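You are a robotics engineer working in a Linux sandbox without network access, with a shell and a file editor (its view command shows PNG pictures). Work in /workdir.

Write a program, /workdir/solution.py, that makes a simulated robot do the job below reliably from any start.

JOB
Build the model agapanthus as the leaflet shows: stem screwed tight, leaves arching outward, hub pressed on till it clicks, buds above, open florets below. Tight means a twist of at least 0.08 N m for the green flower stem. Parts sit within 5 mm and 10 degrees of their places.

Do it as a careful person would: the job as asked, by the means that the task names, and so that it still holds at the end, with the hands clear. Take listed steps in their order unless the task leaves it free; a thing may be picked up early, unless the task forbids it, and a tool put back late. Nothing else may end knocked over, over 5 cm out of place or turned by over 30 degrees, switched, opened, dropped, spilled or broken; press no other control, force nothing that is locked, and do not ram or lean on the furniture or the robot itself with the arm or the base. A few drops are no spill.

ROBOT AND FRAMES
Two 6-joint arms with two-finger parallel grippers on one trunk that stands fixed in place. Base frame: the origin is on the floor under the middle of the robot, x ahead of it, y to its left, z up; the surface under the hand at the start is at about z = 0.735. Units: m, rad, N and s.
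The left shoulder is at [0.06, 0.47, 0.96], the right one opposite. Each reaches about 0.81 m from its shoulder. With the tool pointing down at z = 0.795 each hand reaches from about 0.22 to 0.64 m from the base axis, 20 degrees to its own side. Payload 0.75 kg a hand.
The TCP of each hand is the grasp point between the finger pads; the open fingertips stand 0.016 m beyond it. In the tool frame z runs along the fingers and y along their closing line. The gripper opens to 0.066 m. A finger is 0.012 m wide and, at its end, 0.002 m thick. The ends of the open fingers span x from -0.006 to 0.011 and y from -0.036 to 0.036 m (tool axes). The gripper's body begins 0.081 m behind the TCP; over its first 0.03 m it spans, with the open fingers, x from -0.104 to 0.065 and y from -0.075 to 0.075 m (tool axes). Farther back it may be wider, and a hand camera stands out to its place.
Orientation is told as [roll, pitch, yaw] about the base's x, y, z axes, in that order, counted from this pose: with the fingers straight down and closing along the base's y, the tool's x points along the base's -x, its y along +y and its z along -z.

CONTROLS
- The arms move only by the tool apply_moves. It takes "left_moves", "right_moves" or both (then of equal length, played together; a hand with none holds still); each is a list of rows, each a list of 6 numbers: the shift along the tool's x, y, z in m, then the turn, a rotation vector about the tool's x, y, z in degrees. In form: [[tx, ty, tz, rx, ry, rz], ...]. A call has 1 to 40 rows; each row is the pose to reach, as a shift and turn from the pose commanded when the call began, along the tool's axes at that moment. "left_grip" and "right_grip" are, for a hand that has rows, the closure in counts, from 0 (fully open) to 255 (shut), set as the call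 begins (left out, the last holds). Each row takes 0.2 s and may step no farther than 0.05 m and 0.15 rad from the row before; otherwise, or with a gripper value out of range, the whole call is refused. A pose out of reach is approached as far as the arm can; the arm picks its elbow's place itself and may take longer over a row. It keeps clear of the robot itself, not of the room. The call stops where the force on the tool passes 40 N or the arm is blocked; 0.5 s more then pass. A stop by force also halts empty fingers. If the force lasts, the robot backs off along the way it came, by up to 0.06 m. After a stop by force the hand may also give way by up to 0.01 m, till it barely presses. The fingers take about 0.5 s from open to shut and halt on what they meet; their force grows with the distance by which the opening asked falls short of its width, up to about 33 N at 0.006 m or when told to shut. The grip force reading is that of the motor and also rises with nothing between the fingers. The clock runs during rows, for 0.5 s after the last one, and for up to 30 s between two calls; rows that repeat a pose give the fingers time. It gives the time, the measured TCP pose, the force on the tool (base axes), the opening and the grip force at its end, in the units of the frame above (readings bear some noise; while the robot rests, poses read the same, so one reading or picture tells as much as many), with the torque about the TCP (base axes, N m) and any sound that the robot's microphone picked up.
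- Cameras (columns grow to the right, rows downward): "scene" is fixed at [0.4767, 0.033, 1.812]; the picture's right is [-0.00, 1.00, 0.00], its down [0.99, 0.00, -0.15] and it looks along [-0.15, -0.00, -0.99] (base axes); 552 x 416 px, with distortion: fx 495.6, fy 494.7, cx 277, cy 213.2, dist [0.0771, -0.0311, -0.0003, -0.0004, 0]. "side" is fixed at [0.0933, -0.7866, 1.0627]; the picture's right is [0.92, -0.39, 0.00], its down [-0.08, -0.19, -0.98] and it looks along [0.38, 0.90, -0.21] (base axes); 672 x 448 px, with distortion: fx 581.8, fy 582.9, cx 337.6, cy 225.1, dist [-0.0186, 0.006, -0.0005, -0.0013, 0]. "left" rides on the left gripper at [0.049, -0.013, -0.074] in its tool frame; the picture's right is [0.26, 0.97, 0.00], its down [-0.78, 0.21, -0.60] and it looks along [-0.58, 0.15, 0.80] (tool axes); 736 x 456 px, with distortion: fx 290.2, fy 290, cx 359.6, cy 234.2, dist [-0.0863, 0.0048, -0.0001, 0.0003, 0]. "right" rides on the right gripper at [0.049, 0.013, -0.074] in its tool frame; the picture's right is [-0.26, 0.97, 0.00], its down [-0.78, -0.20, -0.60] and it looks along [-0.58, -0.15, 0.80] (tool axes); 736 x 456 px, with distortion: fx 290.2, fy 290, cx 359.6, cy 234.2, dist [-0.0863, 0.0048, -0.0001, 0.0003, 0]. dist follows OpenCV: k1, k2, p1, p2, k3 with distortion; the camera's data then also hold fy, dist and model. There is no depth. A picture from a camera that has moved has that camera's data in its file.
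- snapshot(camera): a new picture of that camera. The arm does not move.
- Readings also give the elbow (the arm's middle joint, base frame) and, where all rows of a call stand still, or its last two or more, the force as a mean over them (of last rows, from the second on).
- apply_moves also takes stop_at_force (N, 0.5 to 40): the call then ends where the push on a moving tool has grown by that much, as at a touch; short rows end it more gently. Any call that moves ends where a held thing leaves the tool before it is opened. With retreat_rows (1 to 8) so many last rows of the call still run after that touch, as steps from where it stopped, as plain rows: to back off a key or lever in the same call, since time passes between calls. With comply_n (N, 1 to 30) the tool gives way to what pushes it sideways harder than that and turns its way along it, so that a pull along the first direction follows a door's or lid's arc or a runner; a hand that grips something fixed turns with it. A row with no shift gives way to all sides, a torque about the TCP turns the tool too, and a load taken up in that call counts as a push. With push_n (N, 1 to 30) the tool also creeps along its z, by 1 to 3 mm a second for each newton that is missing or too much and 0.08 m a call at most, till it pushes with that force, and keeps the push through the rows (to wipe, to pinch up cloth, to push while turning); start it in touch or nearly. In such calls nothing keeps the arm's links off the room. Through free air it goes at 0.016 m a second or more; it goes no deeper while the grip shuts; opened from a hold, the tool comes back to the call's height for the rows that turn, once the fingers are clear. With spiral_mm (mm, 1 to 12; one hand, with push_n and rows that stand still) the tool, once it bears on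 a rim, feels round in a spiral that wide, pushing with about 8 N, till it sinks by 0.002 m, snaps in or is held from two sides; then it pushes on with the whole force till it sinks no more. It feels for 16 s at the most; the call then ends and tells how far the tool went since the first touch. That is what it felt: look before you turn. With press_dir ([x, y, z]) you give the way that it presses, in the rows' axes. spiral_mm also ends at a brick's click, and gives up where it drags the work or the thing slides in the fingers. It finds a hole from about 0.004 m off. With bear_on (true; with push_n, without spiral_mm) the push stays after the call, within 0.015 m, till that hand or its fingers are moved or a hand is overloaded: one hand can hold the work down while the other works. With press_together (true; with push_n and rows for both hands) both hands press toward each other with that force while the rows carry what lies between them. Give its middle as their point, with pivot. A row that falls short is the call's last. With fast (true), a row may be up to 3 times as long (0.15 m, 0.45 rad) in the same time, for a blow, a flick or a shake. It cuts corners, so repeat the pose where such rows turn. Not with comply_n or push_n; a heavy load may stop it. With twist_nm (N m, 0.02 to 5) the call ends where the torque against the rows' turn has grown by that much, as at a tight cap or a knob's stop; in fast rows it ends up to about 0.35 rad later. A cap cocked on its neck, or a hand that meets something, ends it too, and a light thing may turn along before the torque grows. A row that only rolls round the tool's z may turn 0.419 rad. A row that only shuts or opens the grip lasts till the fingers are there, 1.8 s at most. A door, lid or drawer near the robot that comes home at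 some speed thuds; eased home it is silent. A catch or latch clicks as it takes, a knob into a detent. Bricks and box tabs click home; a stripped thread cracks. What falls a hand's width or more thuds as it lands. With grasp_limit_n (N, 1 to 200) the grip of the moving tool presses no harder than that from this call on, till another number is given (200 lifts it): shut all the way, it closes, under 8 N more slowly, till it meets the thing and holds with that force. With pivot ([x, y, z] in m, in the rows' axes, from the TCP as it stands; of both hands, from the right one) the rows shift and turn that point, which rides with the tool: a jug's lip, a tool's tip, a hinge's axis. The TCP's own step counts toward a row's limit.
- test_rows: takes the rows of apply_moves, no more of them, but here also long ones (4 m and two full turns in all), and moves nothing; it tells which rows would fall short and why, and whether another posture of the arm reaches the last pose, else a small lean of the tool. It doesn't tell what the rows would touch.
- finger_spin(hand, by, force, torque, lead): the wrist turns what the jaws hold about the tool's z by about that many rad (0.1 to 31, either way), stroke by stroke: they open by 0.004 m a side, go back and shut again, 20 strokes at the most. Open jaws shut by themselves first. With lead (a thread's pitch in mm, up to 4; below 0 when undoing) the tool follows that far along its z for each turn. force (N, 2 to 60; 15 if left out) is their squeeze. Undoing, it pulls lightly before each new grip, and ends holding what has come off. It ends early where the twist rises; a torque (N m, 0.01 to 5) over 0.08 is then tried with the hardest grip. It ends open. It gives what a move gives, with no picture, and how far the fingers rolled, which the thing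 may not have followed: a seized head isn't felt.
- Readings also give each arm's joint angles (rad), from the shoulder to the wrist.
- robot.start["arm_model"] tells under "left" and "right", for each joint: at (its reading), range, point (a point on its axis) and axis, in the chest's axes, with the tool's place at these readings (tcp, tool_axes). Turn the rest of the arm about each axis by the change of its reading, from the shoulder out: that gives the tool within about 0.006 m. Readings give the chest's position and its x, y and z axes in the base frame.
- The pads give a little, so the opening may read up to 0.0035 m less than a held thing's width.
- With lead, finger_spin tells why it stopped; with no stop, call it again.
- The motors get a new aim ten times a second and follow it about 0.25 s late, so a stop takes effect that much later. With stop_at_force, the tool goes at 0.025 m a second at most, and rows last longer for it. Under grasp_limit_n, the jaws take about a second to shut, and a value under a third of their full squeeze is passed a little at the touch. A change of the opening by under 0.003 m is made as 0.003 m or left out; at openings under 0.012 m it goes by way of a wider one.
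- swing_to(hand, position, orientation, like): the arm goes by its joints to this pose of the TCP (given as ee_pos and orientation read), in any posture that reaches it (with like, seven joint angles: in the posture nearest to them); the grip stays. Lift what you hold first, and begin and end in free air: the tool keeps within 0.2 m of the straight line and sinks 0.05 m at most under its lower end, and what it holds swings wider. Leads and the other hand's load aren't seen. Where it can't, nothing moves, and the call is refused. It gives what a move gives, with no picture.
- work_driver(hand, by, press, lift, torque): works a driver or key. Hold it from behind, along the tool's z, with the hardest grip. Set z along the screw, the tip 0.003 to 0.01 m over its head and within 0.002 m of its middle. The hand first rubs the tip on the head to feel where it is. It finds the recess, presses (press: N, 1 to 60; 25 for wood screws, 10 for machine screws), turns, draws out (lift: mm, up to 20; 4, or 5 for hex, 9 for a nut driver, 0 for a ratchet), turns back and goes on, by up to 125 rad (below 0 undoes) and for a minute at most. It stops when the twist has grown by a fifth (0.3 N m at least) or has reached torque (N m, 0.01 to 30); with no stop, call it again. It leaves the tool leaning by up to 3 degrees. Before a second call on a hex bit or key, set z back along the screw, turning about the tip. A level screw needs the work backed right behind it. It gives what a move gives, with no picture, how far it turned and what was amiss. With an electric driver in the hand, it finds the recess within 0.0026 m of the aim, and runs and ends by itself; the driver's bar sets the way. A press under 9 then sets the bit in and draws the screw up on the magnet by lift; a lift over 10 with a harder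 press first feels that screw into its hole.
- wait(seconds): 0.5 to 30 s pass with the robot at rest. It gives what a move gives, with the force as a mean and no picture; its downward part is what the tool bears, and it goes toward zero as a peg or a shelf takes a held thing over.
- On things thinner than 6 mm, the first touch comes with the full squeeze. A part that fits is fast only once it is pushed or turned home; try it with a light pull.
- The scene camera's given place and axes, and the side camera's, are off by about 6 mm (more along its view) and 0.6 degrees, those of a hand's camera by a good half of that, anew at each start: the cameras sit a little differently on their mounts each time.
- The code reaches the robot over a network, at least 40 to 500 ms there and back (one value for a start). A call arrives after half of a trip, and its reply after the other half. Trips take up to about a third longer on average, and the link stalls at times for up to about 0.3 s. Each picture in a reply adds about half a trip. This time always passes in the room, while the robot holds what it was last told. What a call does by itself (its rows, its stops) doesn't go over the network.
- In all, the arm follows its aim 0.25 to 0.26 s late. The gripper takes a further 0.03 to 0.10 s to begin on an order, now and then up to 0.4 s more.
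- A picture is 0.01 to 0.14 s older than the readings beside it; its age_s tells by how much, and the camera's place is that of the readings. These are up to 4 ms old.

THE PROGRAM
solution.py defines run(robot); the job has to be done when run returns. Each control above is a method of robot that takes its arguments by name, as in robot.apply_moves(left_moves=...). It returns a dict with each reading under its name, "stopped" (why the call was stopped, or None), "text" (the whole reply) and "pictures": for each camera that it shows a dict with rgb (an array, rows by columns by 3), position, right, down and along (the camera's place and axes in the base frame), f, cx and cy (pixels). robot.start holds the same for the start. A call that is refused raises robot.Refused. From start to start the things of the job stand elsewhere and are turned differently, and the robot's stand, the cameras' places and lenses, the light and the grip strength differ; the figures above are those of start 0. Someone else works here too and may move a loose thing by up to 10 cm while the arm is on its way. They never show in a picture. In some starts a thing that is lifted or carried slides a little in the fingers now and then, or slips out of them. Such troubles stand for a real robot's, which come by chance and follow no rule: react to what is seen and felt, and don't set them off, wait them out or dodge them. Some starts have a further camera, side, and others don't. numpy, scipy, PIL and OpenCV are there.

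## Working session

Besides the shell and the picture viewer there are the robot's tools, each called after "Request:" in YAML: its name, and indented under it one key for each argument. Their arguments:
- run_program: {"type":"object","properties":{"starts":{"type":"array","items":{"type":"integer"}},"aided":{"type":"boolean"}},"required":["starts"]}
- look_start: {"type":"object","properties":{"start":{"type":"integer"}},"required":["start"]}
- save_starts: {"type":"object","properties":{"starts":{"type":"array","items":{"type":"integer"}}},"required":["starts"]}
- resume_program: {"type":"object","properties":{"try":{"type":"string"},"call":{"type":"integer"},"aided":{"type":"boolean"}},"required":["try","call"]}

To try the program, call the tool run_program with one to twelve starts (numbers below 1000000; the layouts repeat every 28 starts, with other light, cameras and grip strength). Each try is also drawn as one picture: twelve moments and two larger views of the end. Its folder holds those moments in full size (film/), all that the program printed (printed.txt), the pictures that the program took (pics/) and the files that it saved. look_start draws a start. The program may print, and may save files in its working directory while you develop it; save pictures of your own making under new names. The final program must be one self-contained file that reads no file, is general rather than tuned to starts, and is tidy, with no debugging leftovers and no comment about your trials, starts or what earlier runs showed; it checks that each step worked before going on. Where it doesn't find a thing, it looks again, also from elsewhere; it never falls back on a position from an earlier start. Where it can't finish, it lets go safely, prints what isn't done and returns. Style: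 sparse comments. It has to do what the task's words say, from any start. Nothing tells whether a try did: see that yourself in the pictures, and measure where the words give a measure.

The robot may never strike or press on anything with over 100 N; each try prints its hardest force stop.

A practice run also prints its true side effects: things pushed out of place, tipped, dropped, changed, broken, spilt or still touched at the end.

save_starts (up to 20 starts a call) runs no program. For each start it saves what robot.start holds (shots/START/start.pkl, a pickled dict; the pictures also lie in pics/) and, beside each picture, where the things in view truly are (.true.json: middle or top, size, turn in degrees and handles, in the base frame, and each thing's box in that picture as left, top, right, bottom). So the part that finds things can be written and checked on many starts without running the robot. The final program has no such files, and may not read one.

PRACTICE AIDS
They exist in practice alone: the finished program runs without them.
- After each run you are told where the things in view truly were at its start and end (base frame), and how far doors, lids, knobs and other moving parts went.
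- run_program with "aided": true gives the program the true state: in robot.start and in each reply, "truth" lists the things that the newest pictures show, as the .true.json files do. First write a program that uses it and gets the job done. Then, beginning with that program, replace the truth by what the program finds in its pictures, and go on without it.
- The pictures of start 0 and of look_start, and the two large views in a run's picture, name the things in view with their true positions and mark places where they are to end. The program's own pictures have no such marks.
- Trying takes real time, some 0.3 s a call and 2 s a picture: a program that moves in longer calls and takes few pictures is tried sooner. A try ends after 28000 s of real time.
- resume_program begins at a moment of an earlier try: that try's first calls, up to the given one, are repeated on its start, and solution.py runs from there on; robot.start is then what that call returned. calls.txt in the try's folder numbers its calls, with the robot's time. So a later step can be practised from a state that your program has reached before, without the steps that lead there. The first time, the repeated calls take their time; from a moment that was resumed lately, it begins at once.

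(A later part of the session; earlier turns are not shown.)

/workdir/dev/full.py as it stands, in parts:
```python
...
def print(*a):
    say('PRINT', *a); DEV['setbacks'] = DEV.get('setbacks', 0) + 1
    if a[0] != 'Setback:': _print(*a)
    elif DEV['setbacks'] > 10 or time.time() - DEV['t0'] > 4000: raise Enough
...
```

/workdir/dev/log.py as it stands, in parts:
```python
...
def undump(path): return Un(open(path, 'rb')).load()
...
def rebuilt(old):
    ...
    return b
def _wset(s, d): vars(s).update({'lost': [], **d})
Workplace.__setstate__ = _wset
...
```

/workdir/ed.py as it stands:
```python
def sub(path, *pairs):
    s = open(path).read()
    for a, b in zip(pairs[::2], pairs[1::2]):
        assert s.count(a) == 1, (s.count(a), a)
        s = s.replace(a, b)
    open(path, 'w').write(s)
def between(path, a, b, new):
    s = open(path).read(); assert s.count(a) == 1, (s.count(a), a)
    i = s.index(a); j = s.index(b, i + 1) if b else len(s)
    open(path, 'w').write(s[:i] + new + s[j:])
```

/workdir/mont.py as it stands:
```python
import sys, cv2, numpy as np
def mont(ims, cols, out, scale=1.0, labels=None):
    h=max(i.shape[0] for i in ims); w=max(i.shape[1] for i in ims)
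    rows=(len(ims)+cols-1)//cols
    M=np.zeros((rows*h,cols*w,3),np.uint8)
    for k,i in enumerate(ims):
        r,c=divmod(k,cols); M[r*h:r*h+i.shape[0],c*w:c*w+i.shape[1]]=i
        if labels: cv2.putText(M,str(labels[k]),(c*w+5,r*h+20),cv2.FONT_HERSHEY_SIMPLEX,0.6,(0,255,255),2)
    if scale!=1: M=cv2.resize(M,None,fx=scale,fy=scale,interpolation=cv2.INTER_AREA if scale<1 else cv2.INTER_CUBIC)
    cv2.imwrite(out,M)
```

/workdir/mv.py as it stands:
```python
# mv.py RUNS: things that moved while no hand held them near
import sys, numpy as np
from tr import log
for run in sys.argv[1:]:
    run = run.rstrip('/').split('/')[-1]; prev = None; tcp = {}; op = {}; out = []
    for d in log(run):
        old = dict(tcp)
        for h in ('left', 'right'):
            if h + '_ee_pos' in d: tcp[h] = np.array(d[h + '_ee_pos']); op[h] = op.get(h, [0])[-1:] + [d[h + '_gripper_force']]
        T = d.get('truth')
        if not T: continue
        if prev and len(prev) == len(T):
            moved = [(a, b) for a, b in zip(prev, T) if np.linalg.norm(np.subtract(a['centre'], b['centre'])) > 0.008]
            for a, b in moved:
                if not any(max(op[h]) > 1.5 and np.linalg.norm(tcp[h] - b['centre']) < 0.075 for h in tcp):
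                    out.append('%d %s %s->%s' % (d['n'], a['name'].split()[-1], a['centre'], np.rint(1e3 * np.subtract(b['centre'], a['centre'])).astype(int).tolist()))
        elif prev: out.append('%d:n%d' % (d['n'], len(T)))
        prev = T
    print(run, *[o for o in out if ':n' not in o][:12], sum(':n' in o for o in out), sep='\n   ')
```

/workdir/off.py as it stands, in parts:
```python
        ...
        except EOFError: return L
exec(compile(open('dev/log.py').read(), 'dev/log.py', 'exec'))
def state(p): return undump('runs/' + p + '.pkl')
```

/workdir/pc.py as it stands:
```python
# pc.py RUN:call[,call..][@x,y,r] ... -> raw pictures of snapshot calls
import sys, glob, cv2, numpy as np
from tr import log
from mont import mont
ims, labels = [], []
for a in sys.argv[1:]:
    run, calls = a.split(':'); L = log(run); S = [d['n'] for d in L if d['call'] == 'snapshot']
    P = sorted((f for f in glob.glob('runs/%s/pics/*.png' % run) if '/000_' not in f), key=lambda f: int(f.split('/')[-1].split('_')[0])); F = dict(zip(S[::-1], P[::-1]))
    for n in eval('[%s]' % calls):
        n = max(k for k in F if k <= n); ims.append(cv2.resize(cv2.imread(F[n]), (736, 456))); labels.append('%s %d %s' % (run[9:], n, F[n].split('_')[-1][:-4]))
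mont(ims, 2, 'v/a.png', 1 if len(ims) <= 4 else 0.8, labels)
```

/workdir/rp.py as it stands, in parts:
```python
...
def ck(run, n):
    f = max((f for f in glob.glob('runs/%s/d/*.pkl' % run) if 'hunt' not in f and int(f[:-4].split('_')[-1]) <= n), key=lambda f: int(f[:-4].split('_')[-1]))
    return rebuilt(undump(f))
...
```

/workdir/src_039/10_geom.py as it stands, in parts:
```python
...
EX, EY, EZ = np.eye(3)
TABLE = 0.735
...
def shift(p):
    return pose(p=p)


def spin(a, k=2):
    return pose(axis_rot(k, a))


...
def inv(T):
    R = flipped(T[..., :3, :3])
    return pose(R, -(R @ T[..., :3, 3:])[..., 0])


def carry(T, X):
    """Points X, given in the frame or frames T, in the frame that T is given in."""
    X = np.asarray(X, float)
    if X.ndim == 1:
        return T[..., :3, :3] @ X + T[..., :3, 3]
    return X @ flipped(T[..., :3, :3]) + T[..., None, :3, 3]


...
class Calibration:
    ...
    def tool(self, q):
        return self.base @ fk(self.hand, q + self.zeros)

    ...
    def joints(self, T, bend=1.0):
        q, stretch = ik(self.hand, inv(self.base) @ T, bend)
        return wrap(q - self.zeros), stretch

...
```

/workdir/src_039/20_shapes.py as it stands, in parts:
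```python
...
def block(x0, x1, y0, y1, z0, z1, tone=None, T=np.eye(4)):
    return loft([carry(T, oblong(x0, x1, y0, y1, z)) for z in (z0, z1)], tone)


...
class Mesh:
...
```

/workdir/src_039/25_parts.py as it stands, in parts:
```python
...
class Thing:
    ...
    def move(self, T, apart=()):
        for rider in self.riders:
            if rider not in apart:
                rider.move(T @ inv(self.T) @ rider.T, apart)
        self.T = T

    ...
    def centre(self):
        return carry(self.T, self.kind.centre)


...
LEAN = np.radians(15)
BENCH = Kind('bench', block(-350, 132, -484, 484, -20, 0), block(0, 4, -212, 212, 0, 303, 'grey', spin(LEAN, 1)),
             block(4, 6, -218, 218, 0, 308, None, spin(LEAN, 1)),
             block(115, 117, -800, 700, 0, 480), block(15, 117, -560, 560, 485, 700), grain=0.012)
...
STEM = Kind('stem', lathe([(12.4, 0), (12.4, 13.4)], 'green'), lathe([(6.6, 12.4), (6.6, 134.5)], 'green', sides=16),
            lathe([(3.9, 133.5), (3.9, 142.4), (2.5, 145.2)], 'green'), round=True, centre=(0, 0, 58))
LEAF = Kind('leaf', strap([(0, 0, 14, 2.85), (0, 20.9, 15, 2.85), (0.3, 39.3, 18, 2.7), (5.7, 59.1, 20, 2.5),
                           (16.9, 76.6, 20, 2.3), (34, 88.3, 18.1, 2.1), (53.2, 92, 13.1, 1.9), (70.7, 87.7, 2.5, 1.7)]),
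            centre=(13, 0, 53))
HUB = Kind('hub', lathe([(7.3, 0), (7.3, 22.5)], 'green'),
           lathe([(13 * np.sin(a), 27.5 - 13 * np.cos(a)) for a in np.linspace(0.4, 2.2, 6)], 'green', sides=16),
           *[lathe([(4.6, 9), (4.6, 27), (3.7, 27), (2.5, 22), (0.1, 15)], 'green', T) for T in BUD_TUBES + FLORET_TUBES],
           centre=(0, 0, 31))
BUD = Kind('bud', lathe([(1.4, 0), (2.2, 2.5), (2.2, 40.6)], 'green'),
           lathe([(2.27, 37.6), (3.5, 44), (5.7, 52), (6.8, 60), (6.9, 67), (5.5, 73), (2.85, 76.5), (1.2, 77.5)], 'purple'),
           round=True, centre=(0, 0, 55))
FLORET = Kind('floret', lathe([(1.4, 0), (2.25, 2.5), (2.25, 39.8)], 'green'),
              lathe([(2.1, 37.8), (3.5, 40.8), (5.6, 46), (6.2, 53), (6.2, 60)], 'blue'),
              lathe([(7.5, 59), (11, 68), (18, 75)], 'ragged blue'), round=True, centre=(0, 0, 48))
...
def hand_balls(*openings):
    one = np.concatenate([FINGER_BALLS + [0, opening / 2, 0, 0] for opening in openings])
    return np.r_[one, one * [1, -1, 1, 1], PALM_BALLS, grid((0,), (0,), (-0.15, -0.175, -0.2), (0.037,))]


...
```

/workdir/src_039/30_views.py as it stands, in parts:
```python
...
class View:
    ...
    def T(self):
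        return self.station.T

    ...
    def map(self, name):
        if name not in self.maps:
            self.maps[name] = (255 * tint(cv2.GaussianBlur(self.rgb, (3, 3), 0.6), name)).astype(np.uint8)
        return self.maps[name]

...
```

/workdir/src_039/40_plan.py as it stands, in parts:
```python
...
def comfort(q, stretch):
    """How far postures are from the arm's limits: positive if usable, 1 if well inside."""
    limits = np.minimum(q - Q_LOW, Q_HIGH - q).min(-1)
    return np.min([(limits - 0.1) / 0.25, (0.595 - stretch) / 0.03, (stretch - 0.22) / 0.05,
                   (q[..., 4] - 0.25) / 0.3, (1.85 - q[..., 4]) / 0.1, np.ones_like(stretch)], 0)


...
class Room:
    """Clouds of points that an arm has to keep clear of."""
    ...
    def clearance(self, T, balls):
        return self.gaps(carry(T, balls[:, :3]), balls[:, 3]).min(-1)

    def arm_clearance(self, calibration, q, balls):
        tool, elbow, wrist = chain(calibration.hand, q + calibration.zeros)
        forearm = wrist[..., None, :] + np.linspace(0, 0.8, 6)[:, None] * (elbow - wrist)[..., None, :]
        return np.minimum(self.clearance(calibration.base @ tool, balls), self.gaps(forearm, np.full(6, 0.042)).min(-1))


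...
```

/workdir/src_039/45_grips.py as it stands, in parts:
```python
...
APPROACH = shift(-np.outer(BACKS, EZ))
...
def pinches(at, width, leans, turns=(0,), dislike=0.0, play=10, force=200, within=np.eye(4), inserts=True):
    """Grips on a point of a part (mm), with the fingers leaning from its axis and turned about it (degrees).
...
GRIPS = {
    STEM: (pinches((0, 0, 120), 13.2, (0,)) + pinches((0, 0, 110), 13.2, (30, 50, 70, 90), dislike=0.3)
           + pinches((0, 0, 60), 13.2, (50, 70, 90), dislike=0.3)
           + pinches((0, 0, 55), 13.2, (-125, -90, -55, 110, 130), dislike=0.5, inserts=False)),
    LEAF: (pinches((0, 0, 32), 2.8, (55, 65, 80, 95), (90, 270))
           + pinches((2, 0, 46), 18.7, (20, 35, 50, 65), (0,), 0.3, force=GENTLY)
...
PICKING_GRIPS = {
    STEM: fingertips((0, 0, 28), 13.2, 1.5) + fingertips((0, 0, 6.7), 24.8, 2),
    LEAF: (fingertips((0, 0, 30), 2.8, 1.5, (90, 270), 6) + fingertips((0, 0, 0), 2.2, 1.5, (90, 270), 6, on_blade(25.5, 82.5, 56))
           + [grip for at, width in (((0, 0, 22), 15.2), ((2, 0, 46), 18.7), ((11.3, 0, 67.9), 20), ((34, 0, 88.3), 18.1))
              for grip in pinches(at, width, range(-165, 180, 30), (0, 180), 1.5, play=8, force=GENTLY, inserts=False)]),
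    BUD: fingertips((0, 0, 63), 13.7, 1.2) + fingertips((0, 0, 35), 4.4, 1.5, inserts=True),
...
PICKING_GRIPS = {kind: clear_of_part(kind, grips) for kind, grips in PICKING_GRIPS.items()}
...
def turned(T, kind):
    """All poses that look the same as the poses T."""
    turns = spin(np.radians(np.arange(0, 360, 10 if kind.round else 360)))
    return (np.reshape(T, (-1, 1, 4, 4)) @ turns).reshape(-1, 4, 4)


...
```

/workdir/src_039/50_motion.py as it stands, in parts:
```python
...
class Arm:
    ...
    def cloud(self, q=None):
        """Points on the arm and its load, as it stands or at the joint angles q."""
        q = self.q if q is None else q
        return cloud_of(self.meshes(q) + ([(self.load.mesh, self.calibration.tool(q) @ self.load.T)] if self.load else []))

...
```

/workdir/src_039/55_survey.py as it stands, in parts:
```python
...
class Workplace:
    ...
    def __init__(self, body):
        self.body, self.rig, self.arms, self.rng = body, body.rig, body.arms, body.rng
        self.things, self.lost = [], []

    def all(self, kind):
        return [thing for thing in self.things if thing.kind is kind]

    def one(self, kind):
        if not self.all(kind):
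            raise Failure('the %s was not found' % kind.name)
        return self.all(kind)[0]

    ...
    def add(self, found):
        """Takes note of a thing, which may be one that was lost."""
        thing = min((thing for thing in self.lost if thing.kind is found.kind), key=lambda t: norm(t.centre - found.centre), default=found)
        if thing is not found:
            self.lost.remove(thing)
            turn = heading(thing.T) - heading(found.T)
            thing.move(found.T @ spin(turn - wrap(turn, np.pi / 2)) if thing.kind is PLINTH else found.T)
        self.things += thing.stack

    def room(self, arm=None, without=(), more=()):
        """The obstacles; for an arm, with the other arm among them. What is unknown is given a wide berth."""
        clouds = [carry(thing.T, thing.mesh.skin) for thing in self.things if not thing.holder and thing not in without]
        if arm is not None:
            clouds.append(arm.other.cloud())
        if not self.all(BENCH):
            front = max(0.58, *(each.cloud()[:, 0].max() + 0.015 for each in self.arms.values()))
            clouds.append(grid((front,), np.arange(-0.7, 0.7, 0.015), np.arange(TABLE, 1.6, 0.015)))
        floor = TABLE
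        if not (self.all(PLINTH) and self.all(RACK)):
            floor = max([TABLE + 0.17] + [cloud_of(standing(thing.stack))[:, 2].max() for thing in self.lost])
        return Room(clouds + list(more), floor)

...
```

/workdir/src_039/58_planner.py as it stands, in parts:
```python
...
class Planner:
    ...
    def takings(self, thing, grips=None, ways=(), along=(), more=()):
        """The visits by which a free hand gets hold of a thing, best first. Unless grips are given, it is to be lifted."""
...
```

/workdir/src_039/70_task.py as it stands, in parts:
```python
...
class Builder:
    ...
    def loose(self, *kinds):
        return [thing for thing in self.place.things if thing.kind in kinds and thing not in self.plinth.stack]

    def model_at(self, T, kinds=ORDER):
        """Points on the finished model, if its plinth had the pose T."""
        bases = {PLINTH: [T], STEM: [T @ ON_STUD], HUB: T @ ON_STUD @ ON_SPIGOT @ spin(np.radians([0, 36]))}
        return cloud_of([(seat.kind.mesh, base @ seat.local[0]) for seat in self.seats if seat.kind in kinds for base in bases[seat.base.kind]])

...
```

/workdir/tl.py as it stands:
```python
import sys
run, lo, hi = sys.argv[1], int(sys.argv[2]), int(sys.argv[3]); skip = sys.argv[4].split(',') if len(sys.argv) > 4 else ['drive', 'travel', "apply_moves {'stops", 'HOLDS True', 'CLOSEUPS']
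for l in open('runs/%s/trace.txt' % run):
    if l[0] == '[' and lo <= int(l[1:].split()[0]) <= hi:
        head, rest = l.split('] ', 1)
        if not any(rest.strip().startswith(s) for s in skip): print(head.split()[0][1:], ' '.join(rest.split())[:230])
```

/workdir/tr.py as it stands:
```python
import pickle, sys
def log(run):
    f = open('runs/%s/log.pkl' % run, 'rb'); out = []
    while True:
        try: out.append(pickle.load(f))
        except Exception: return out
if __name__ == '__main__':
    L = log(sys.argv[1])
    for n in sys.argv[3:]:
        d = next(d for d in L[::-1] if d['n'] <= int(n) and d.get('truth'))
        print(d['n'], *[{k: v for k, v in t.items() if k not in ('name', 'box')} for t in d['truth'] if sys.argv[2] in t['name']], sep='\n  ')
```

```bash
cd /workdir && cat >> rp.py <<'E'
def ckb(run, n):
    b = ck(run, n); b.fasteners = {STEM: b.screw, HUB: b.press}; return b
E
cat > t58.py <<'E'
from rp import *
b=ckb('039_start42',1126); t=b.loose(FLORET)[0]; a=b.arms['left']; room=b.place.room(without=[t]); print(t.T[:3].round(3), b.place.one(BENCH).T[:3].round(3))
part=Room([FLORET.mesh.skin],-1)
for z,w in ((53,12.4),(49,11.8),(46,11.2),(35,4.5),(28,4.5)):
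  for lean in (40,45,50,55,60,68,75,90):
    g=pinches((0,0,z),w,(lean,),play=5)[0]; g=g._replace(tool=g.tool@shift(-0.0025*EZ))
    at=(turned(t.T,t.kind)@g.tool)[:,None]; P=np.concatenate([at@APPROACH,shift(np.outer((.02,.04),EZ))@at],1); q,st=a.calibration.joints(P); c=comfort(q,st)
    gaps=room.arm_clearance(a.calibration,q,hand_balls(g.opening,g.width)).min(-1); hg=room.clearance(P,hand_balls(g.opening,g.width)).min(-1); k=hg.argmax()
    print(z,lean,'self %.1f'%(part.clearance(g.tool@APPROACH,hand_balls(g.opening)).min()*1e3),'gap %.1f'%(hg[k]*1e3),'comfort %.2f'%c[k].min(),'stretch %.3f'%st[k].max(),q[k,2].round(2))
E
python t58.py; grep -n "BENCH = " -A6 src/25_parts.py; grep -n "UPPER_ARM\b.*=" src/10_geom.py
```

```text
[[-0.185 -0.118 -0.976  0.747]
 [ 0.654 -0.756 -0.033  0.432]
 [-0.734 -0.644  0.217  0.738]] [[ 1.    -0.015 -0.     0.597]
 [ 0.015  1.     0.     0.121]
 [ 0.    -0.     1.     0.735]]
53 40 self -3.6 gap 3.4 comfort -0.02 stretch 0.507 [ 0.08  0.89  1.36 -0.35  0.25 -2.77]
53 45 self -3.6 gap 8.1 comfort -0.67 stretch 0.518 [0.03 0.9  1.29 0.19 0.37 3.09]
53 50 self -2.7 gap 4.4 comfort -0.03 stretch 0.531 [-0.02  0.94  1.2   0.48  0.53  2.9 ]
53 55 self -1.4 gap -0.0 comfort 0.25 stretch 0.545 [-0.17  1.06  1.1   1.1   0.84  2.62]
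53 60 self -0.1 gap -4.8 comfort 0.01 stretch 0.562 [-0.18  1.12  0.96  1.    0.96  2.72]
53 68 self 0.9 gap -6.0 comfort -0.40 stretch 0.590 [-0.15  1.22  0.65  0.71  1.18  2.95]
53 75 self 1.2 gap -9.4 comfort -1.62 stretch 0.617 [-0.23  1.53  0.2   1.    1.49  3.05]
53 90 self 1.3 gap -18.0 comfort -3.07 stretch 0.687 [ 0.06  1.38  0.2   0.    1.78 -3.1 ]
49 40 self -6.2 gap 2.6 comfort 0.00 stretch 0.511 [ 0.08  0.9   1.33 -0.33  0.26 -2.79]
49 45 self -4.4 gap 4.8 comfort -0.68 stretch 0.522 [0.03 0.91 1.26 0.19 0.38 3.09]
49 50 self -2.6 gap 2.7 comfort 0.37 stretch 0.533 [-0.16  1.03  1.19  1.22  0.73  2.5 ]
49 55 self -0.8 gap -3.2 comfort 0.18 stretch 0.549 [-0.17  1.08  1.07  1.09  0.84  2.63]
49 60 self 1.2 gap -4.1 comfort -0.43 stretch 0.574 [ 0.07  1.06  0.86 -0.06  0.91 -3.06]
49 68 self 1.5 gap -3.9 comfort -0.94 stretch 0.607 [ 0.12  1.36  0.25 -0.21  1.39 -3.06]
49 75 self 1.5 gap -11.9 comfort -1.62 stretch 0.621 [-0.23  1.53  0.2   1.    1.49  3.05]
49 90 self 1.2 gap -14.3 comfort -3.20 stretch 0.691 [ 0.05  1.38  0.2   0.    1.77 -3.1 ]
46 40 self -4.7 gap 1.9 comfort 0.03 stretch 0.514 [ 0.08  0.91  1.32 -0.32  0.27 -2.8 ]
46 45 self -3.0 gap 2.7 comfort -0.02 stretch 0.528 [ 0.08  0.93  1.22 -0.19  0.42 -2.93]
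46 50 self -1.0 gap 0.8 comfort 0.32 stretch 0.536 [-0.16  1.04  1.17  1.21  0.73  2.52]
46 55 self 0.9 gap -4.8 comfort 0.13 stretch 0.552 [-0.17  1.09  1.05  1.08  0.85  2.65]
46 60 self 1.4 gap -5.1 comfort -0.44 stretch 0.577 [ 0.07  1.08  0.82 -0.06  0.92 -3.06]
46 68 self 1.4 gap -6.4 comfort -1.05 stretch 0.609 [ 0.12  1.38  0.2  -0.2   1.41 -3.07]
46 75 self 1.4 gap -10.6 comfort -1.44 stretch 0.623 [-0.19  1.48  0.2   0.83  1.48  3.07]
46 90 self 1.3 gap -11.5 comfort -3.30 stretch 0.694 [ 0.05  1.38  0.2   0.    1.77 -3.1 ]
35 40 self -4.1 gap -1.5 comfort 0.35 stretch 0.519 [-0.05  0.96  1.28  1.07  0.36  2.44]
35 45 self -1.4 gap -2.8 comfort 0.55 stretch 0.532 [-0.06  0.98  1.19  0.85  0.48  2.66]
35 50 self -0.3 gap -5.8 comfort 0.16 stretch 0.547 [-0.15  1.08  1.09  1.17  0.74  2.57]
35 55 self -0.1 gap -5.6 comfort 0.10 stretch 0.563 [-0.13  1.1   0.96  0.85  0.81  2.78]
35 60 self 0.4 gap -7.5 comfort -0.20 stretch 0.580 [-0.09  1.14  0.78  0.56  0.94  2.96]
35 68 self 0.9 gap -11.2 comfort -1.04 stretch 0.616 [ 0.06  1.38  0.2  -0.03  1.39 -3.09]
35 75 self 1.1 gap -12.3 comfort -1.63 stretch 0.635 [-0.22  1.53  0.2   1.    1.48  3.05]
35 90 self 1.2 gap -10.9 comfort -3.54 stretch 0.701 [-0.    1.39  0.2   0.17  1.76 -3.12]
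28 40 self -0.5 gap -2.6 comfort 0.38 stretch 0.526 [-0.05  0.98  1.24  1.03  0.37  2.5 ]
28 45 self 1.3 gap -5.4 comfort 0.22 stretch 0.539 [-0.14  1.07  1.15  1.3   0.64  2.46]
28 50 self 1.8 gap -6.8 comfort 0.19 stretch 0.554 [-0.11  1.07  1.03  0.93  0.69  2.7 ]
28 55 self 1.7 gap -7.3 comfort -0.04 stretch 0.570 [-0.12  1.13  0.89  0.83  0.83  2.81]
28 60 self 1.7 gap -8.7 comfort -0.48 stretch 0.594 [ 0.07  1.2   0.6  -0.05  1.03 -3.07]
28 68 self 1.7 gap -10.8 comfort -1.65 stretch 0.616 [-0.22  1.53  0.2   1.01  1.35  3.05]
28 75 self 1.7 gap -16.2 comfort -1.63 stretch 0.642 [-0.22  1.53  0.2   1.    1.48  3.05]
28 90 self 1.7 gap -11.0 comfort -3.61 stretch 0.703 [-0.18  1.49  0.2   0.83  1.74  3.07]
83:BENCH = Kind('bench', block(-350, 132, -484, 484, -20, 0), block(0, 4, -212, 212, 0, 303, 'grey', spin(LEAN, 1)),
84-             block(4, 6, -218, 218, 0, 308, None, spin(LEAN, 1)),
85-             block(115, 117, -800, 700, 0, 480), block(15, 117, -560, 560, 485, 700), grain=0.012)
86-BOARD = Kind('bud board', block(-95, 95, -125, 125, 0, 24.6, 'wood'), grain=0.005)
87-RACK = Kind('leaf rack', block(-100, 100, -89.3, 15.4, 0, 23, 'wood'), block(-100, 100, 14.4, 85, 0, 3.5, 'wood'),
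88-            *[lathe([(2.8, 0), (2.8, 10)], None, peg, 6) for peg in RACK_PEGS], grain=0.005)
89-PLINTH = Kind('plinth', block(-55, 55, -55, 55, 0, 23.3, 'grey'), block(-50, 50, -50, 50, 23.3, 39.4, 'grey'),
134:UPPER_ARM, CRANK, FOREARM, HAND = 0.30585, 0.19596, 0.3, 0.1998
```

```bash
cd /workdir; python - <<'E'
import cv2, glob
from mont import mont
from tr import log
ims=[];lab=[]
for f in ('shots/42/pics/000_scene.png','shots/42/pics/000_side.png','shots/12/pics/000_scene.png','shots/12/pics/000_side.png','shots/14/pics/000_scene.png','shots/40/pics/000_scene.png'):
    im=cv2.imread(f)
    if im is not None: ims.append(cv2.resize(im,(672,480))); lab.append(f[6:])
mont(ims,3,'v/a.png',0.85,lab)
E
grep -n "def plausible" -A25 src/37_find.py; grep -n "def find_bench" -A25 src/*.py | cut -c1-170
```

```text
187:def plausible(thing, known):
188-    """Whether a thing lies on something, not inside anything, and is no double of a known one."""
189-    if any(other.kind is thing.kind and not other.holder and norm(other.centre - thing.centre) < 0.02 for other in known):
190-        return False
191-    skin = carry(thing.T, thing.mesh.skin)
192-    gaps = cKDTree(cloud_of(standing(known)), balanced_tree=False).query(skin, distance_upper_bound=0.02)[0]
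193-    x, y, z = carry(inv(next(other.T for other in known if other.kind is BENCH)), skin).T
194-    sunk = z < -0.005 - np.maximum(-0.335 - x, np.abs(y) - 0.455).clip(0)
195-    return gaps.min() < 0.012 and np.mean(gaps < 0.003) < (0.6 if thing.kind is LEAF else 0.4) and not sunk.any()
196-
197-
198-def find_part(rig, kind, views, known, rng):
199-    """Looks for a part that is not among the known things, wherever and however it lies."""
200-    colours = Colours(views, known)
201-    for seed in itertools.islice(colours.seeds(kind.hue), 5):
202-        T = colours.pose_at(kind, seed, rng)
203-        things = [Thing(kind, T)]
204-        if kind in (BUD, FLORET):
205-            things.append(Thing(BUD if kind is FLORET else FLORET, T))
206-        if kind is STEM:
207-            things.append(Thing(kind, T @ shift(2 * kind.mesh.middle) @ spin(np.pi, 0)))
208-        if kind is HUB:
209-            foot = carry(T, kind.centre) - kind.centre
210-            things += [Thing(kind, shift(foot) @ spin(np.radians(turn))) for turn in (0, 18, 36, 54)]
211-        scores = []
212-        for thing in things:
src/37_find.py:68:def find_bench(points):
src/37_find.py-69-    """The pose of the table with its leaflet, from the landmarks on the leaflet."""
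src/37_find.py-70-    x, y, z = points[(points[:, 2] > TABLE + 0.03) & (points[:, 2] < TABLE + 0.3) & (np.abs(points[:, 0] - 0.65) < 0.25)].T
src/37_find.py-71-    if len(x) < 30:
src/37_find.py-72-        return None
src/37_find.py-73-    foot = x - (z - TABLE) * np.tan(LEAN)
src/37_find.py-74-    slants = foot - np.linspace(-0.3, 0.3, 31)[:, None] * y
src/37_find.py-75-    on = np.abs(slants - np.median(slants, 1, keepdims=True)) < 0.005
src/37_find.py-76-    on = on[on.sum(1).argmax()]
src/37_find.py-77-    line, middle = np.polyfit(y[on], foot[on], 1), np.percentile(y[on], [1, 99]).mean()
src/37_find.py-78-    return Thing(BENCH, pose(axis_rot(2, -np.arctan(line[0])), [np.polyval(line, middle), middle, TABLE]))
src/37_find.py-79-
src/37_find.py-80-
src/37_find.py-81-def overhead(views, tone, height):
src/37_find.py-82-    """The mean of the views' maps of a tone, laid on a level plane."""
src/37_find.py-83-    X = grid(*FIELD, (height,)).astype(np.float32)
src/37_find.py-84-    total, count = 0, 0.3
src/37_find.py-85-    for view in views:
src/37_find.py-86-        uv = view.project(X).astype(np.float32).reshape(len(FIELD[0]), -1, 2)
src/37_find.py-87-        seen = cv2.remap(view.free, uv, None, cv2.INTER_NEAREST)
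src/37_find.py-88-        total, count = total + seen * (cv2.remap(view.map(tone), uv, None, cv2.INTER_LINEAR) / 255), count + seen
src/37_find.py-89-    return (total / count).astype(np.float32)
src/37_find.py-90-
src/37_find.py-91-
src/37_find.py-92-def footprint(kind):
src/37_find.py-93-    """What the plinth's edges, or a board's wood, look like from above."""
```

View /workdir/v/a.png

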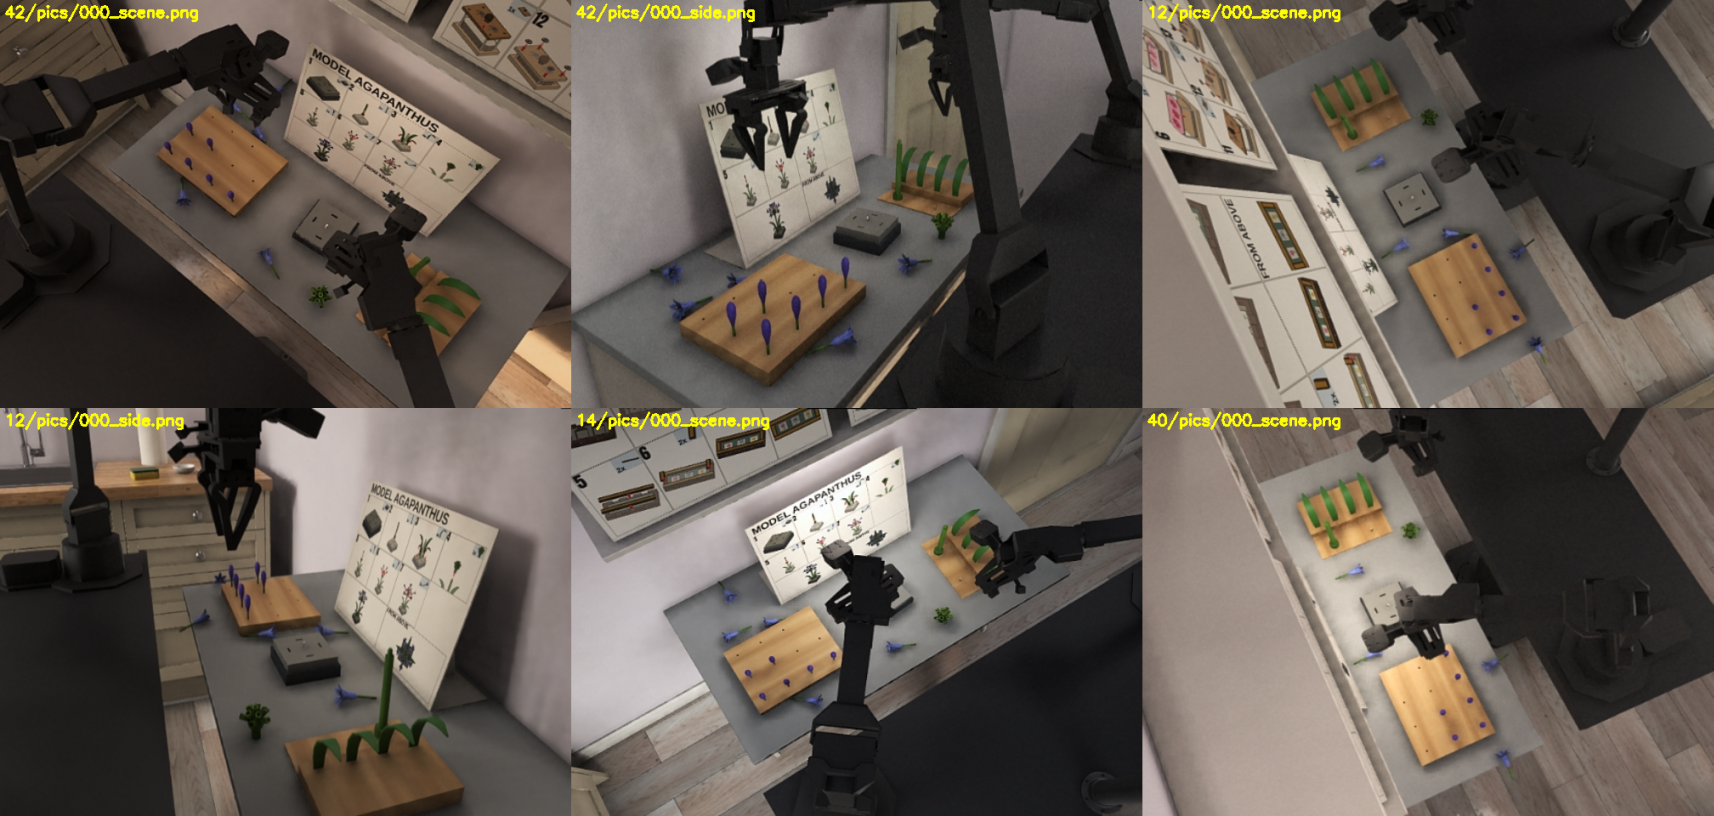

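```bash
cd /workdir && cat > e_.py <<'E'
from ed import *
sub('src/25_parts.py', """             block(4, 6, -218, 218, 0, 308, None, spin(LEAN, 1)),
             block(115, 117, -800, 700, 0, 480), block(15, 117, -560, 560, 485, 700), grain=0.012)
""", """             block(4, 6, -218, 218, 0, 308, None, spin(LEAN, 1)), block(15, 117, -560, 560, 485, 700), grain=0.012)
WALL = Mesh(block(0, 2, -800, 700, 0, 700), grain=0.012)
""")
between('src/55_survey.py', """        if not self.all(BENCH):
            front""", """        floor = TABLE
""", """        if self.all(BENCH):
            clouds.append(carry(self.one(BENCH).T, WALL.skin + self.to_wall * EX))
        else:
            clouds.append(WALL.skin + [max(0.58, *(each.cloud()[:, 0].max() + 0.015 for each in self.arms.values())), 0, TABLE])
""")
sub('src/55_survey.py', "self.things, self.lost = [], []", "self.things, self.lost, self.to_wall = [], [], 0.115",
'''which may be one that was lost."""''', '''which may be one that was lost. The wall lies behind it."""''',
"""        self.things += thing.stack
""", """        self.things += thing.stack
        self.to_wall = max(self.to_wall, carry(inv(self.one(BENCH).T) @ thing.T, thing.mesh.skin)[:, 0].max())
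""")
sub('dev/log.py', "def _wset(s, d): vars(s).update({'lost': [], **d})", "def _wset(s, d): vars(s).update({'lost': [], 'to_wall': .115, **d})")
E
python e_.py; sed -n '/def room/,/return Room/p' src/55_survey.py
cat > t59.py <<'E'
# every floret of every layout: takings with the finished model in place
from rp import *
seen={}
for r in sorted(glob.glob('runs/03[3-9]_*')+glob.glob('runs/04*')):
    if glob.glob(r+'/d/hub*'): seen[int(r.split('start')[1])%28]=r.split('/')[1]
for k in sorted(seen) if len(sys.argv)<2 else map(int,sys.argv[1:]):
    run=seen[k]; N=lambda f:int(f[:-4].split('_')[-1]); b=rebuilt(undump(min(glob.glob('runs/%s/d/stem0*'%run),key=N))); b.plinth.move(undump(glob.glob('runs/%s/d/hub*'%run)[0]).plinth.T); P=b.place
    P.to_wall=max(.115,max(carry(inv(P.one(BENCH).T)@t.T,t.mesh.skin)[:,0].max() for t in P.things[1:])); P.things=[t for t in P.things if t.kind not in (BUD,LEAF,STEM,HUB)]; out=[]
    for t in b.loose(FLORET):
        V=b.planner.takings(t,more=[b.model_at(b.plinth.T)]); G=GRIPS[FLORET]+PICKING_GRIPS[FLORET]
        out.append('%d:%.1f'%(len(V),V[0].cost) if len(V)>2 and V[0].cost<2 else '%s z%s %s'%(t.centre[:2].round(2),t.T[:2,2].round(1),[(next(i for i,g in enumerate(G) if g is v.pattern),round(float(v.cost),1)) for v in V[:3]]))
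    print(k,'wall %.0f'%(P.to_wall*1e3),' | '.join(out))
E
OMP_NUM_THREADS=1 python t59.py
```

```text
    def room(self, arm=None, without=(), more=()):
        """The obstacles; for an arm, with the other arm among them. What is unknown is given a wide berth."""
        clouds = [carry(thing.T, thing.mesh.skin) for thing in self.things if not thing.holder and thing not in without]
        if arm is not None:
            clouds.append(arm.other.cloud())
        if self.all(BENCH):
            clouds.append(carry(self.one(BENCH).T, WALL.skin + self.to_wall * EX))
        else:
            clouds.append(WALL.skin + [max(0.58, *(each.cloud()[:, 0].max() + 0.015 for each in self.arms.values())), 0, TABLE])
        floor = TABLE
        if not (self.all(PLINTH) and self.all(RACK)):
            floor = max([TABLE + 0.17] + [cloud_of(standing(thing.stack))[:, 2].max() for thing in self.lost])
        return Room(clouds + list(more), floor)
0 wall 115 5:1.5 | [0.56 0.17] z[-0.9 -0.4] [(44, 3.7)] | 28:0.2 | 26:0.4 | 8:0.4
1 wall 115 37:0.5 | 13:0.3 | 44:0.2 | 33:0.3 | 28:0.3
2 wall 128 13:1.5 | 32:0.1 | 5:1.3 | 8:1.2 | 18:0.9
3 wall 115 25:0.7 | 21:0.7 | 10:1.4 | 35:1.1 | 27:0.5
4 wall 115 12:0.9 | 8:1.1 | 40:0.2 | 11:0.8 | 40:0.5
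5 wall 115 33:0.2 | 35:0.3 | 42:0.3 | 27:0.1 | 18:0.4
6 wall 115 24:0.5 | 5:1.4 | 24:0.2 | [0.39 0.08] z[-0.5  0.9] [] | 32:0.5
7 wall 115 30:0.1 | 20:0.6 | 23:0.3 | 3:1.3 | 35:0.5
8 wall 115 5:0.5 | 30:0.8 | 11:1.2 | 25:0.4 | 36:0.4
9 wall 124 27:0.3 | 33:0.6 | 37:0.7 | 9:0.2 | 10:1.5
10 wall 115 [0.51 0.2 ] z[ 0.2 -1. ] [] | 6:0.5 | 26:0.5 | 11:0.7 | 7:1.9
11 wall 115 40:0.4 | [0.53 0.05] z[-0.9  0.3] [(19, 2.1), (24, 1.9), (25, 3.9)] | 12:0.4 | [0.29 0.16] z[ 1.  -0.1] [(20, 2.0), (20, 2.5)] | 13:1.7
12 wall 115 12:0.9 | 12:0.0 | 15:0.8 | 4:0.6 | 10:1.1
13 wall 115 29:0.4 | 21:1.4 | [0.34 0.13] z[-0.6 -0.7] [] | 25:0.2 | 34:0.5
14 wall 154 38:0.2 | [0.56 0.37] z[0.2 0.9] [(18, 2.3), (24, 2.4), (30, 3.1)] | [0.32 0.14] z[0.4 0.9] [] | [0.7  0.43] z[-1. -0.] [(18, 1.7), (36, 2.3)] | 23:0.8
15 wall 115 24:0.3 | 19:0.8 | 23:0.6 | [0.34 0.03] z[-0.9 -0.4] [] | 41:0.1
16 wall 115 29:0.6 | 21:0.2 | 24:0.3 | 27:0.4 | 41:0.4
17 wall 115 37:0.5 | 23:0.7 | 27:0.3 | 7:1.4 | 27:0.0
18 wall 115 18:0.4 | 24:0.5 | 13:0.1 | [0.35 0.05] z[-0.7  0.7] [] | 42:0.2
19 wall 115 [ 0.56 -0.03] z[-0.1  1. ] [(28, 2.8), (41, 3.3)] | 25:0.5 | 27:0.2 | 9:1.3 | 24:0.1
20 wall 116 [ 0.35 -0.  ] z[-0.6  0.7] [] | 17:0.6 | 30:0.2 | 33:0.3 | [0.7  0.39] z[-0.4 -0.9] [(24, 2.2), (26, 2.8), (20, 3.1)]
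21 wall 115 26:0.8 | 16:1.9 | 32:0.4 | 30:0.4 | 26:0.9
22 wall 115 11:1.0 | 44:0.3 | 20:0.4 | 5:1.7 | 19:1.7
23 wall 115 13:0.8 | 38:0.4 | 20:1.0 | 37:0.4 | 28:0.3
24 wall 115 11:0.3 | 20:0.2 | [ 0.35 -0.06] z[-0.9  0.3] [] | 29:0.5 | 29:0.4
25 wall 115 18:1.1 | 32:0.2 | 32:0.3 | 41:0.2 | 32:0.3
26 wall 115 20:0.8 | 27:0.5 | 29:0.9 | [0.34 0.05] z[0.6 0.7] [] | 33:0.4
27 wall 115 [0.39 0.19] z[-0.1  1. ] [] | 25:0.2 | 32:0.2 | [0.32 0.22] z[-1.   0.2] [] | 50:0.3
```

```bash
cd /workdir; python tl.py 033_start14 1148 1172 | cut -c1-130; python pc.py 033_start14:1150,1153,1162,1165
```

```text
1148 confirm True 0.85 floret [376.1 126.4 944.4] z[-0.49 -0.79 0.37] yaw -123
1148 POINT floret15_1148
1148 TAKE floret [744.7 435.5 737.7] z[-0.98 -0.08 0.2 ] yaw 60 left 18 0.6
1152 measure [0.75] floret [744.8 434.5 737.7] z[-0.98 -0.08 0.2 ] yaw 61
1155 measure [0.89] floret [745.8 434.2 735.7] z[-0.97 -0.06 0.22] yaw 57
1156 apply_moves {'stopped': 'stopped in row 5 (left hand): the force on the tool passed its limit at 50 N (the readings are from 
1157 PRINT Setback: the left arm stopped: stopped in row 5 (left hand): the force on the tool passed its limit at 50 N (the readin
1157 POINT recover_1157
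1158 wait {'stops so far': '1, the hardest at 50 N'}
1158 POINT floret15_1158
1158 TAKE floret [745.8 434.2 735.7] z[-0.97 -0.06 0.22] yaw 57 left 18 0.9
1161 swing_to {'stops so far': '1, the hardest at 50 N'}
1164 measure [0.54] floret [745.6 436. 735.7] z[-0.98 -0.04 0.21] yaw 57
1164 measure [0.54] floret [745.6 436. 735.7] z[-0.98 -0.04 0.21] yaw 57
1169 measure [0.86] floret [746.5 434.4 735.6] z[-0.98 0. 0.21] yaw 56
```

View /workdir/v/a.png

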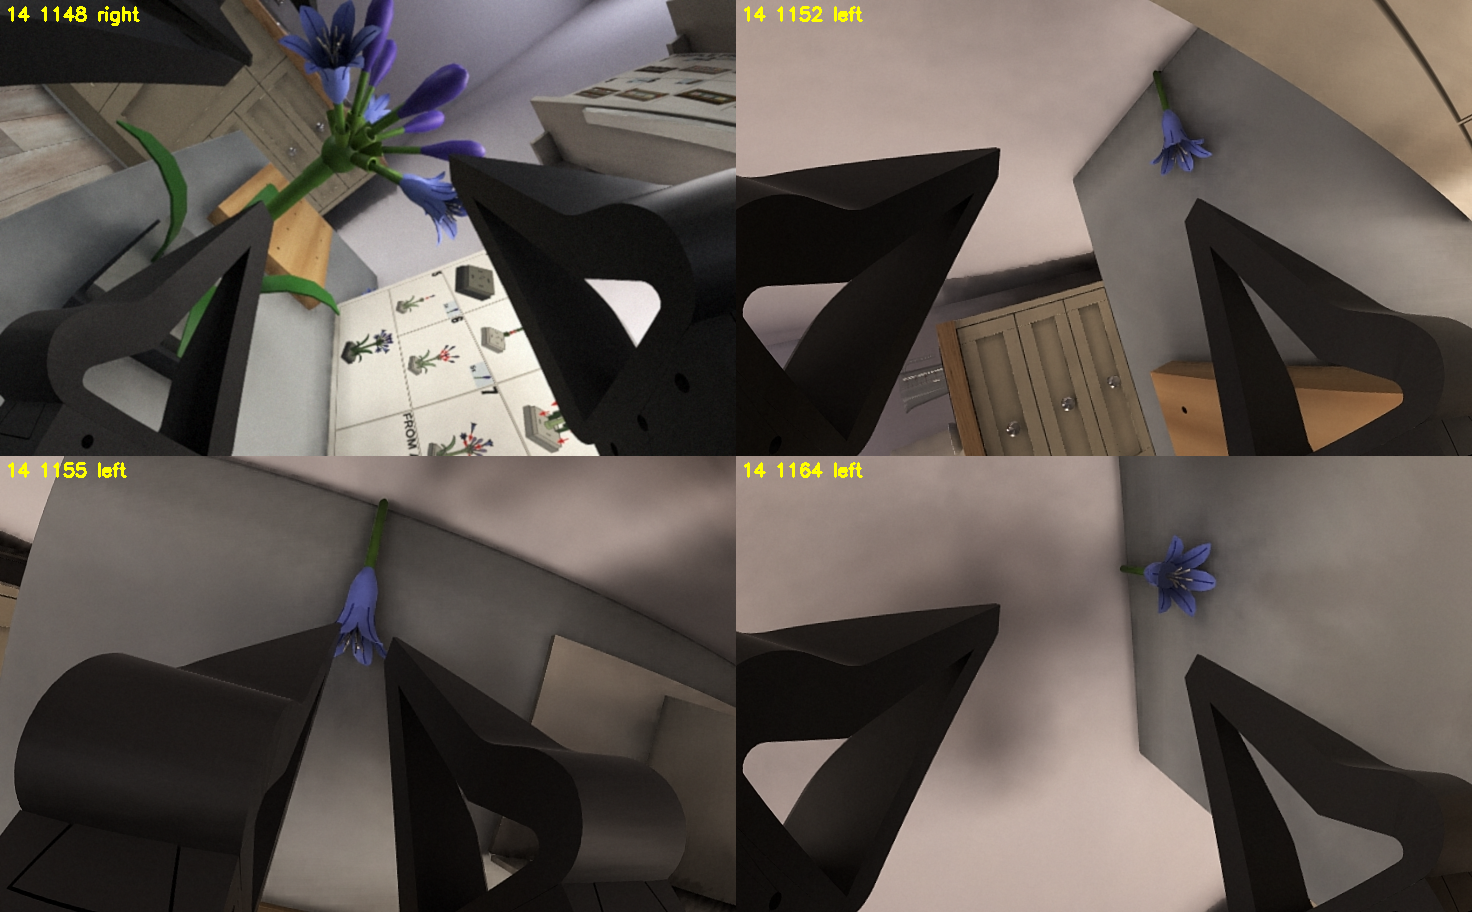

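```bash
cd /workdir && python mv.py runs/039_* | tr '\n' ' '; for x in 039_start28:536:14 039_start33:865:8 039_start41:443:16; do IFS=: read r n k <<<$x; echo; echo == $x; python tl.py $r $((n-k)) $((n+3)) | grep -v "confirm" | cut -c1-140; done; python tl.py 039_start42 380 480 | grep -v "confirm\|measure" | cut -c1-100
```

```text
039_start28    0 039_start29    0 039_start31    0 039_start32    0 039_start33    0 039_start41    0 039_start42    0 039_start55    0 
== 039_start28:536:14
534 measure [0.97] plinth [350. -39.2 735.6] z[0. 0. 1.] yaw 67
534 POINT hub5_534
534 TAKE hub [ 449.3 -112.1 733.7] z[-0.01 -0.02 1. ] yaw -129 right 5 0.3
536 measure [0.03] hub [ 451.5 -109.4 734.2] z[-0.01 0.01 1. ] yaw -129
536 measure [0.01] hub [ 453.9 -108.6 734.4] z[0.02 0.03 1. ] yaw -128
536 PRINT Setback: the hub is not where it should be
536 POINT recover_536

== 039_start33:865:8
857 measure [0.93] floret [52.3 0.3 20.5] z[-0.99 -0. -0.16] yaw 85 in right
857 INSERT floret right 1.1
860 measure [0.4] hub [365.4 -63.1 909.4] z[-0. -0.01 1. ] yaw -65
860 measure [0.4] hub [365.5 -63.1 909.4] z[-0. -0.01 1. ] yaw -66
864 measure [0.91] floret [52. 0.2 21. ] z[-0.99 -0.01 -0.17] yaw 85 in right
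864 measure [0.91 0.4 ] floret [52.1 0.3 20.8] z[-0.99 -0.01 -0.17] yaw 85 in right hub [365.5 -62.8 909.5] z[-0. -0.01 1. ] yaw -66
864 measure [0.9 0.39] floret [52.1 0.3 20.8] z[-0.99 -0.01 -0.17] yaw 85 in right hub [365.9 -62.8 909.6] z[-0. -0.01 1. ] yaw -66
865 PRINT Setback: the hub is not where it should be
865 POINT recover_865

== 039_start41:443:16
427 POINT leaf2_427
427 TAKE leaf [ 525.5 -218.1 739.9] z[-0. 0. 1.] yaw -90 right 1 0.7
431 measure [0.9] leaf [ 524.3 -218.5 739.9] z[-0.01 0.01 1. ] yaw -90
433 measure [0.94] leaf [ 522.2 -218.4 739.9] z[-0. 0.01 1. ] yaw -90
435 grip right 0.0013
437 measure [0.65] leaf [29.2 -0.5 27.3] z[-0.98 0.02 -0.21] yaw -91 in right
437 PASS right 14 [ 0.43 -0.14 0.88]
442 measure [0.38] leaf [28.2 -0.3 25.3] z[-0.98 0.01 -0.2 ] yaw -90 in right
442 measure [0.35] leaf [29.8 0.1 23.8] z[-0.98 -0.02 -0.18] yaw -89 in right
442 measure [0.24] leaf [49.1 0.3 25.7] z[-1. -0.02 -0.1 ] yaw -88 in right
442 measure [0.56] leaf [31.8 -0.4 33. ] z[-0.77 0.02 -0.64] yaw -91 in right
442 measure [0.93] leaf [26.9 -0.4 29.4] z[-0.82 0.02 -0.57] yaw -90 in right
442 measure [0.93] leaf [26.8 -0.5 29.5] z[-0.82 0.02 -0.57] yaw -90 in right
443 PRINT Setback: the leaf has shifted in the hand
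443 POINT recover_443
444 POINT leaf2_444
444 PASS right 33 [ 0.38 -0.08 0.95]
381 grip left 0.0024
385 INSERT leaf left 0.5
392 sight aside 1.2 over mouth 17.3 turn 4.5
395 sight aside 0.9 over mouth 6.9 turn 0.6
401 sight aside 0.3 over mouth 2.8 turn 0.8
404 sight aside 2.7 over mouth -0.1 turn 0.6
407 sight aside 1.2 over mouth 6.0 turn 0.5
410 sight aside 0.8 over mouth 7.2 turn 0.7
416 sight aside 0.2 over mouth 2.1 turn 0.5
419 sight aside 3.7 over mouth -0.1 turn 0.4
422 sight aside 3.5 over mouth 6.0 turn 0.4
426 sight aside 0.7 over mouth 7.1 turn 0.9
431 sight aside 0.4 over mouth 1.8 turn 0.6
434 sight aside 2.8 over mouth -0.1 turn 1.1
437 sight aside 1.5 over mouth 4.4 turn 0.9
440 sight aside 0.6 over mouth 7.6 turn 1.7
446 sight aside 0.2 over mouth 1.9 turn 0.7
449 sight aside 2.9 over mouth -0.1 turn 0.6
451 PRINT Setback: the leaf does not go into its seat
451 POINT recover_451
452 POINT leaf2_452
452 INSERT leaf left 0.5
457 sight aside 1.0 over mouth 18.4 turn 3.1
461 sight aside 0.8 over mouth 7.2 turn 4.1
467 sight aside 0.5 over mouth 1.5 turn 1.0
470 sight aside 0.6 over mouth -2.6 turn 4.4
473 sight aside 0.5 over mouth -7.3 turn 1.7
476 sight aside 0.7 over mouth -13.0 turn 2.4
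479 sight aside 1.0 over mouth -12.8 turn 1.4
```

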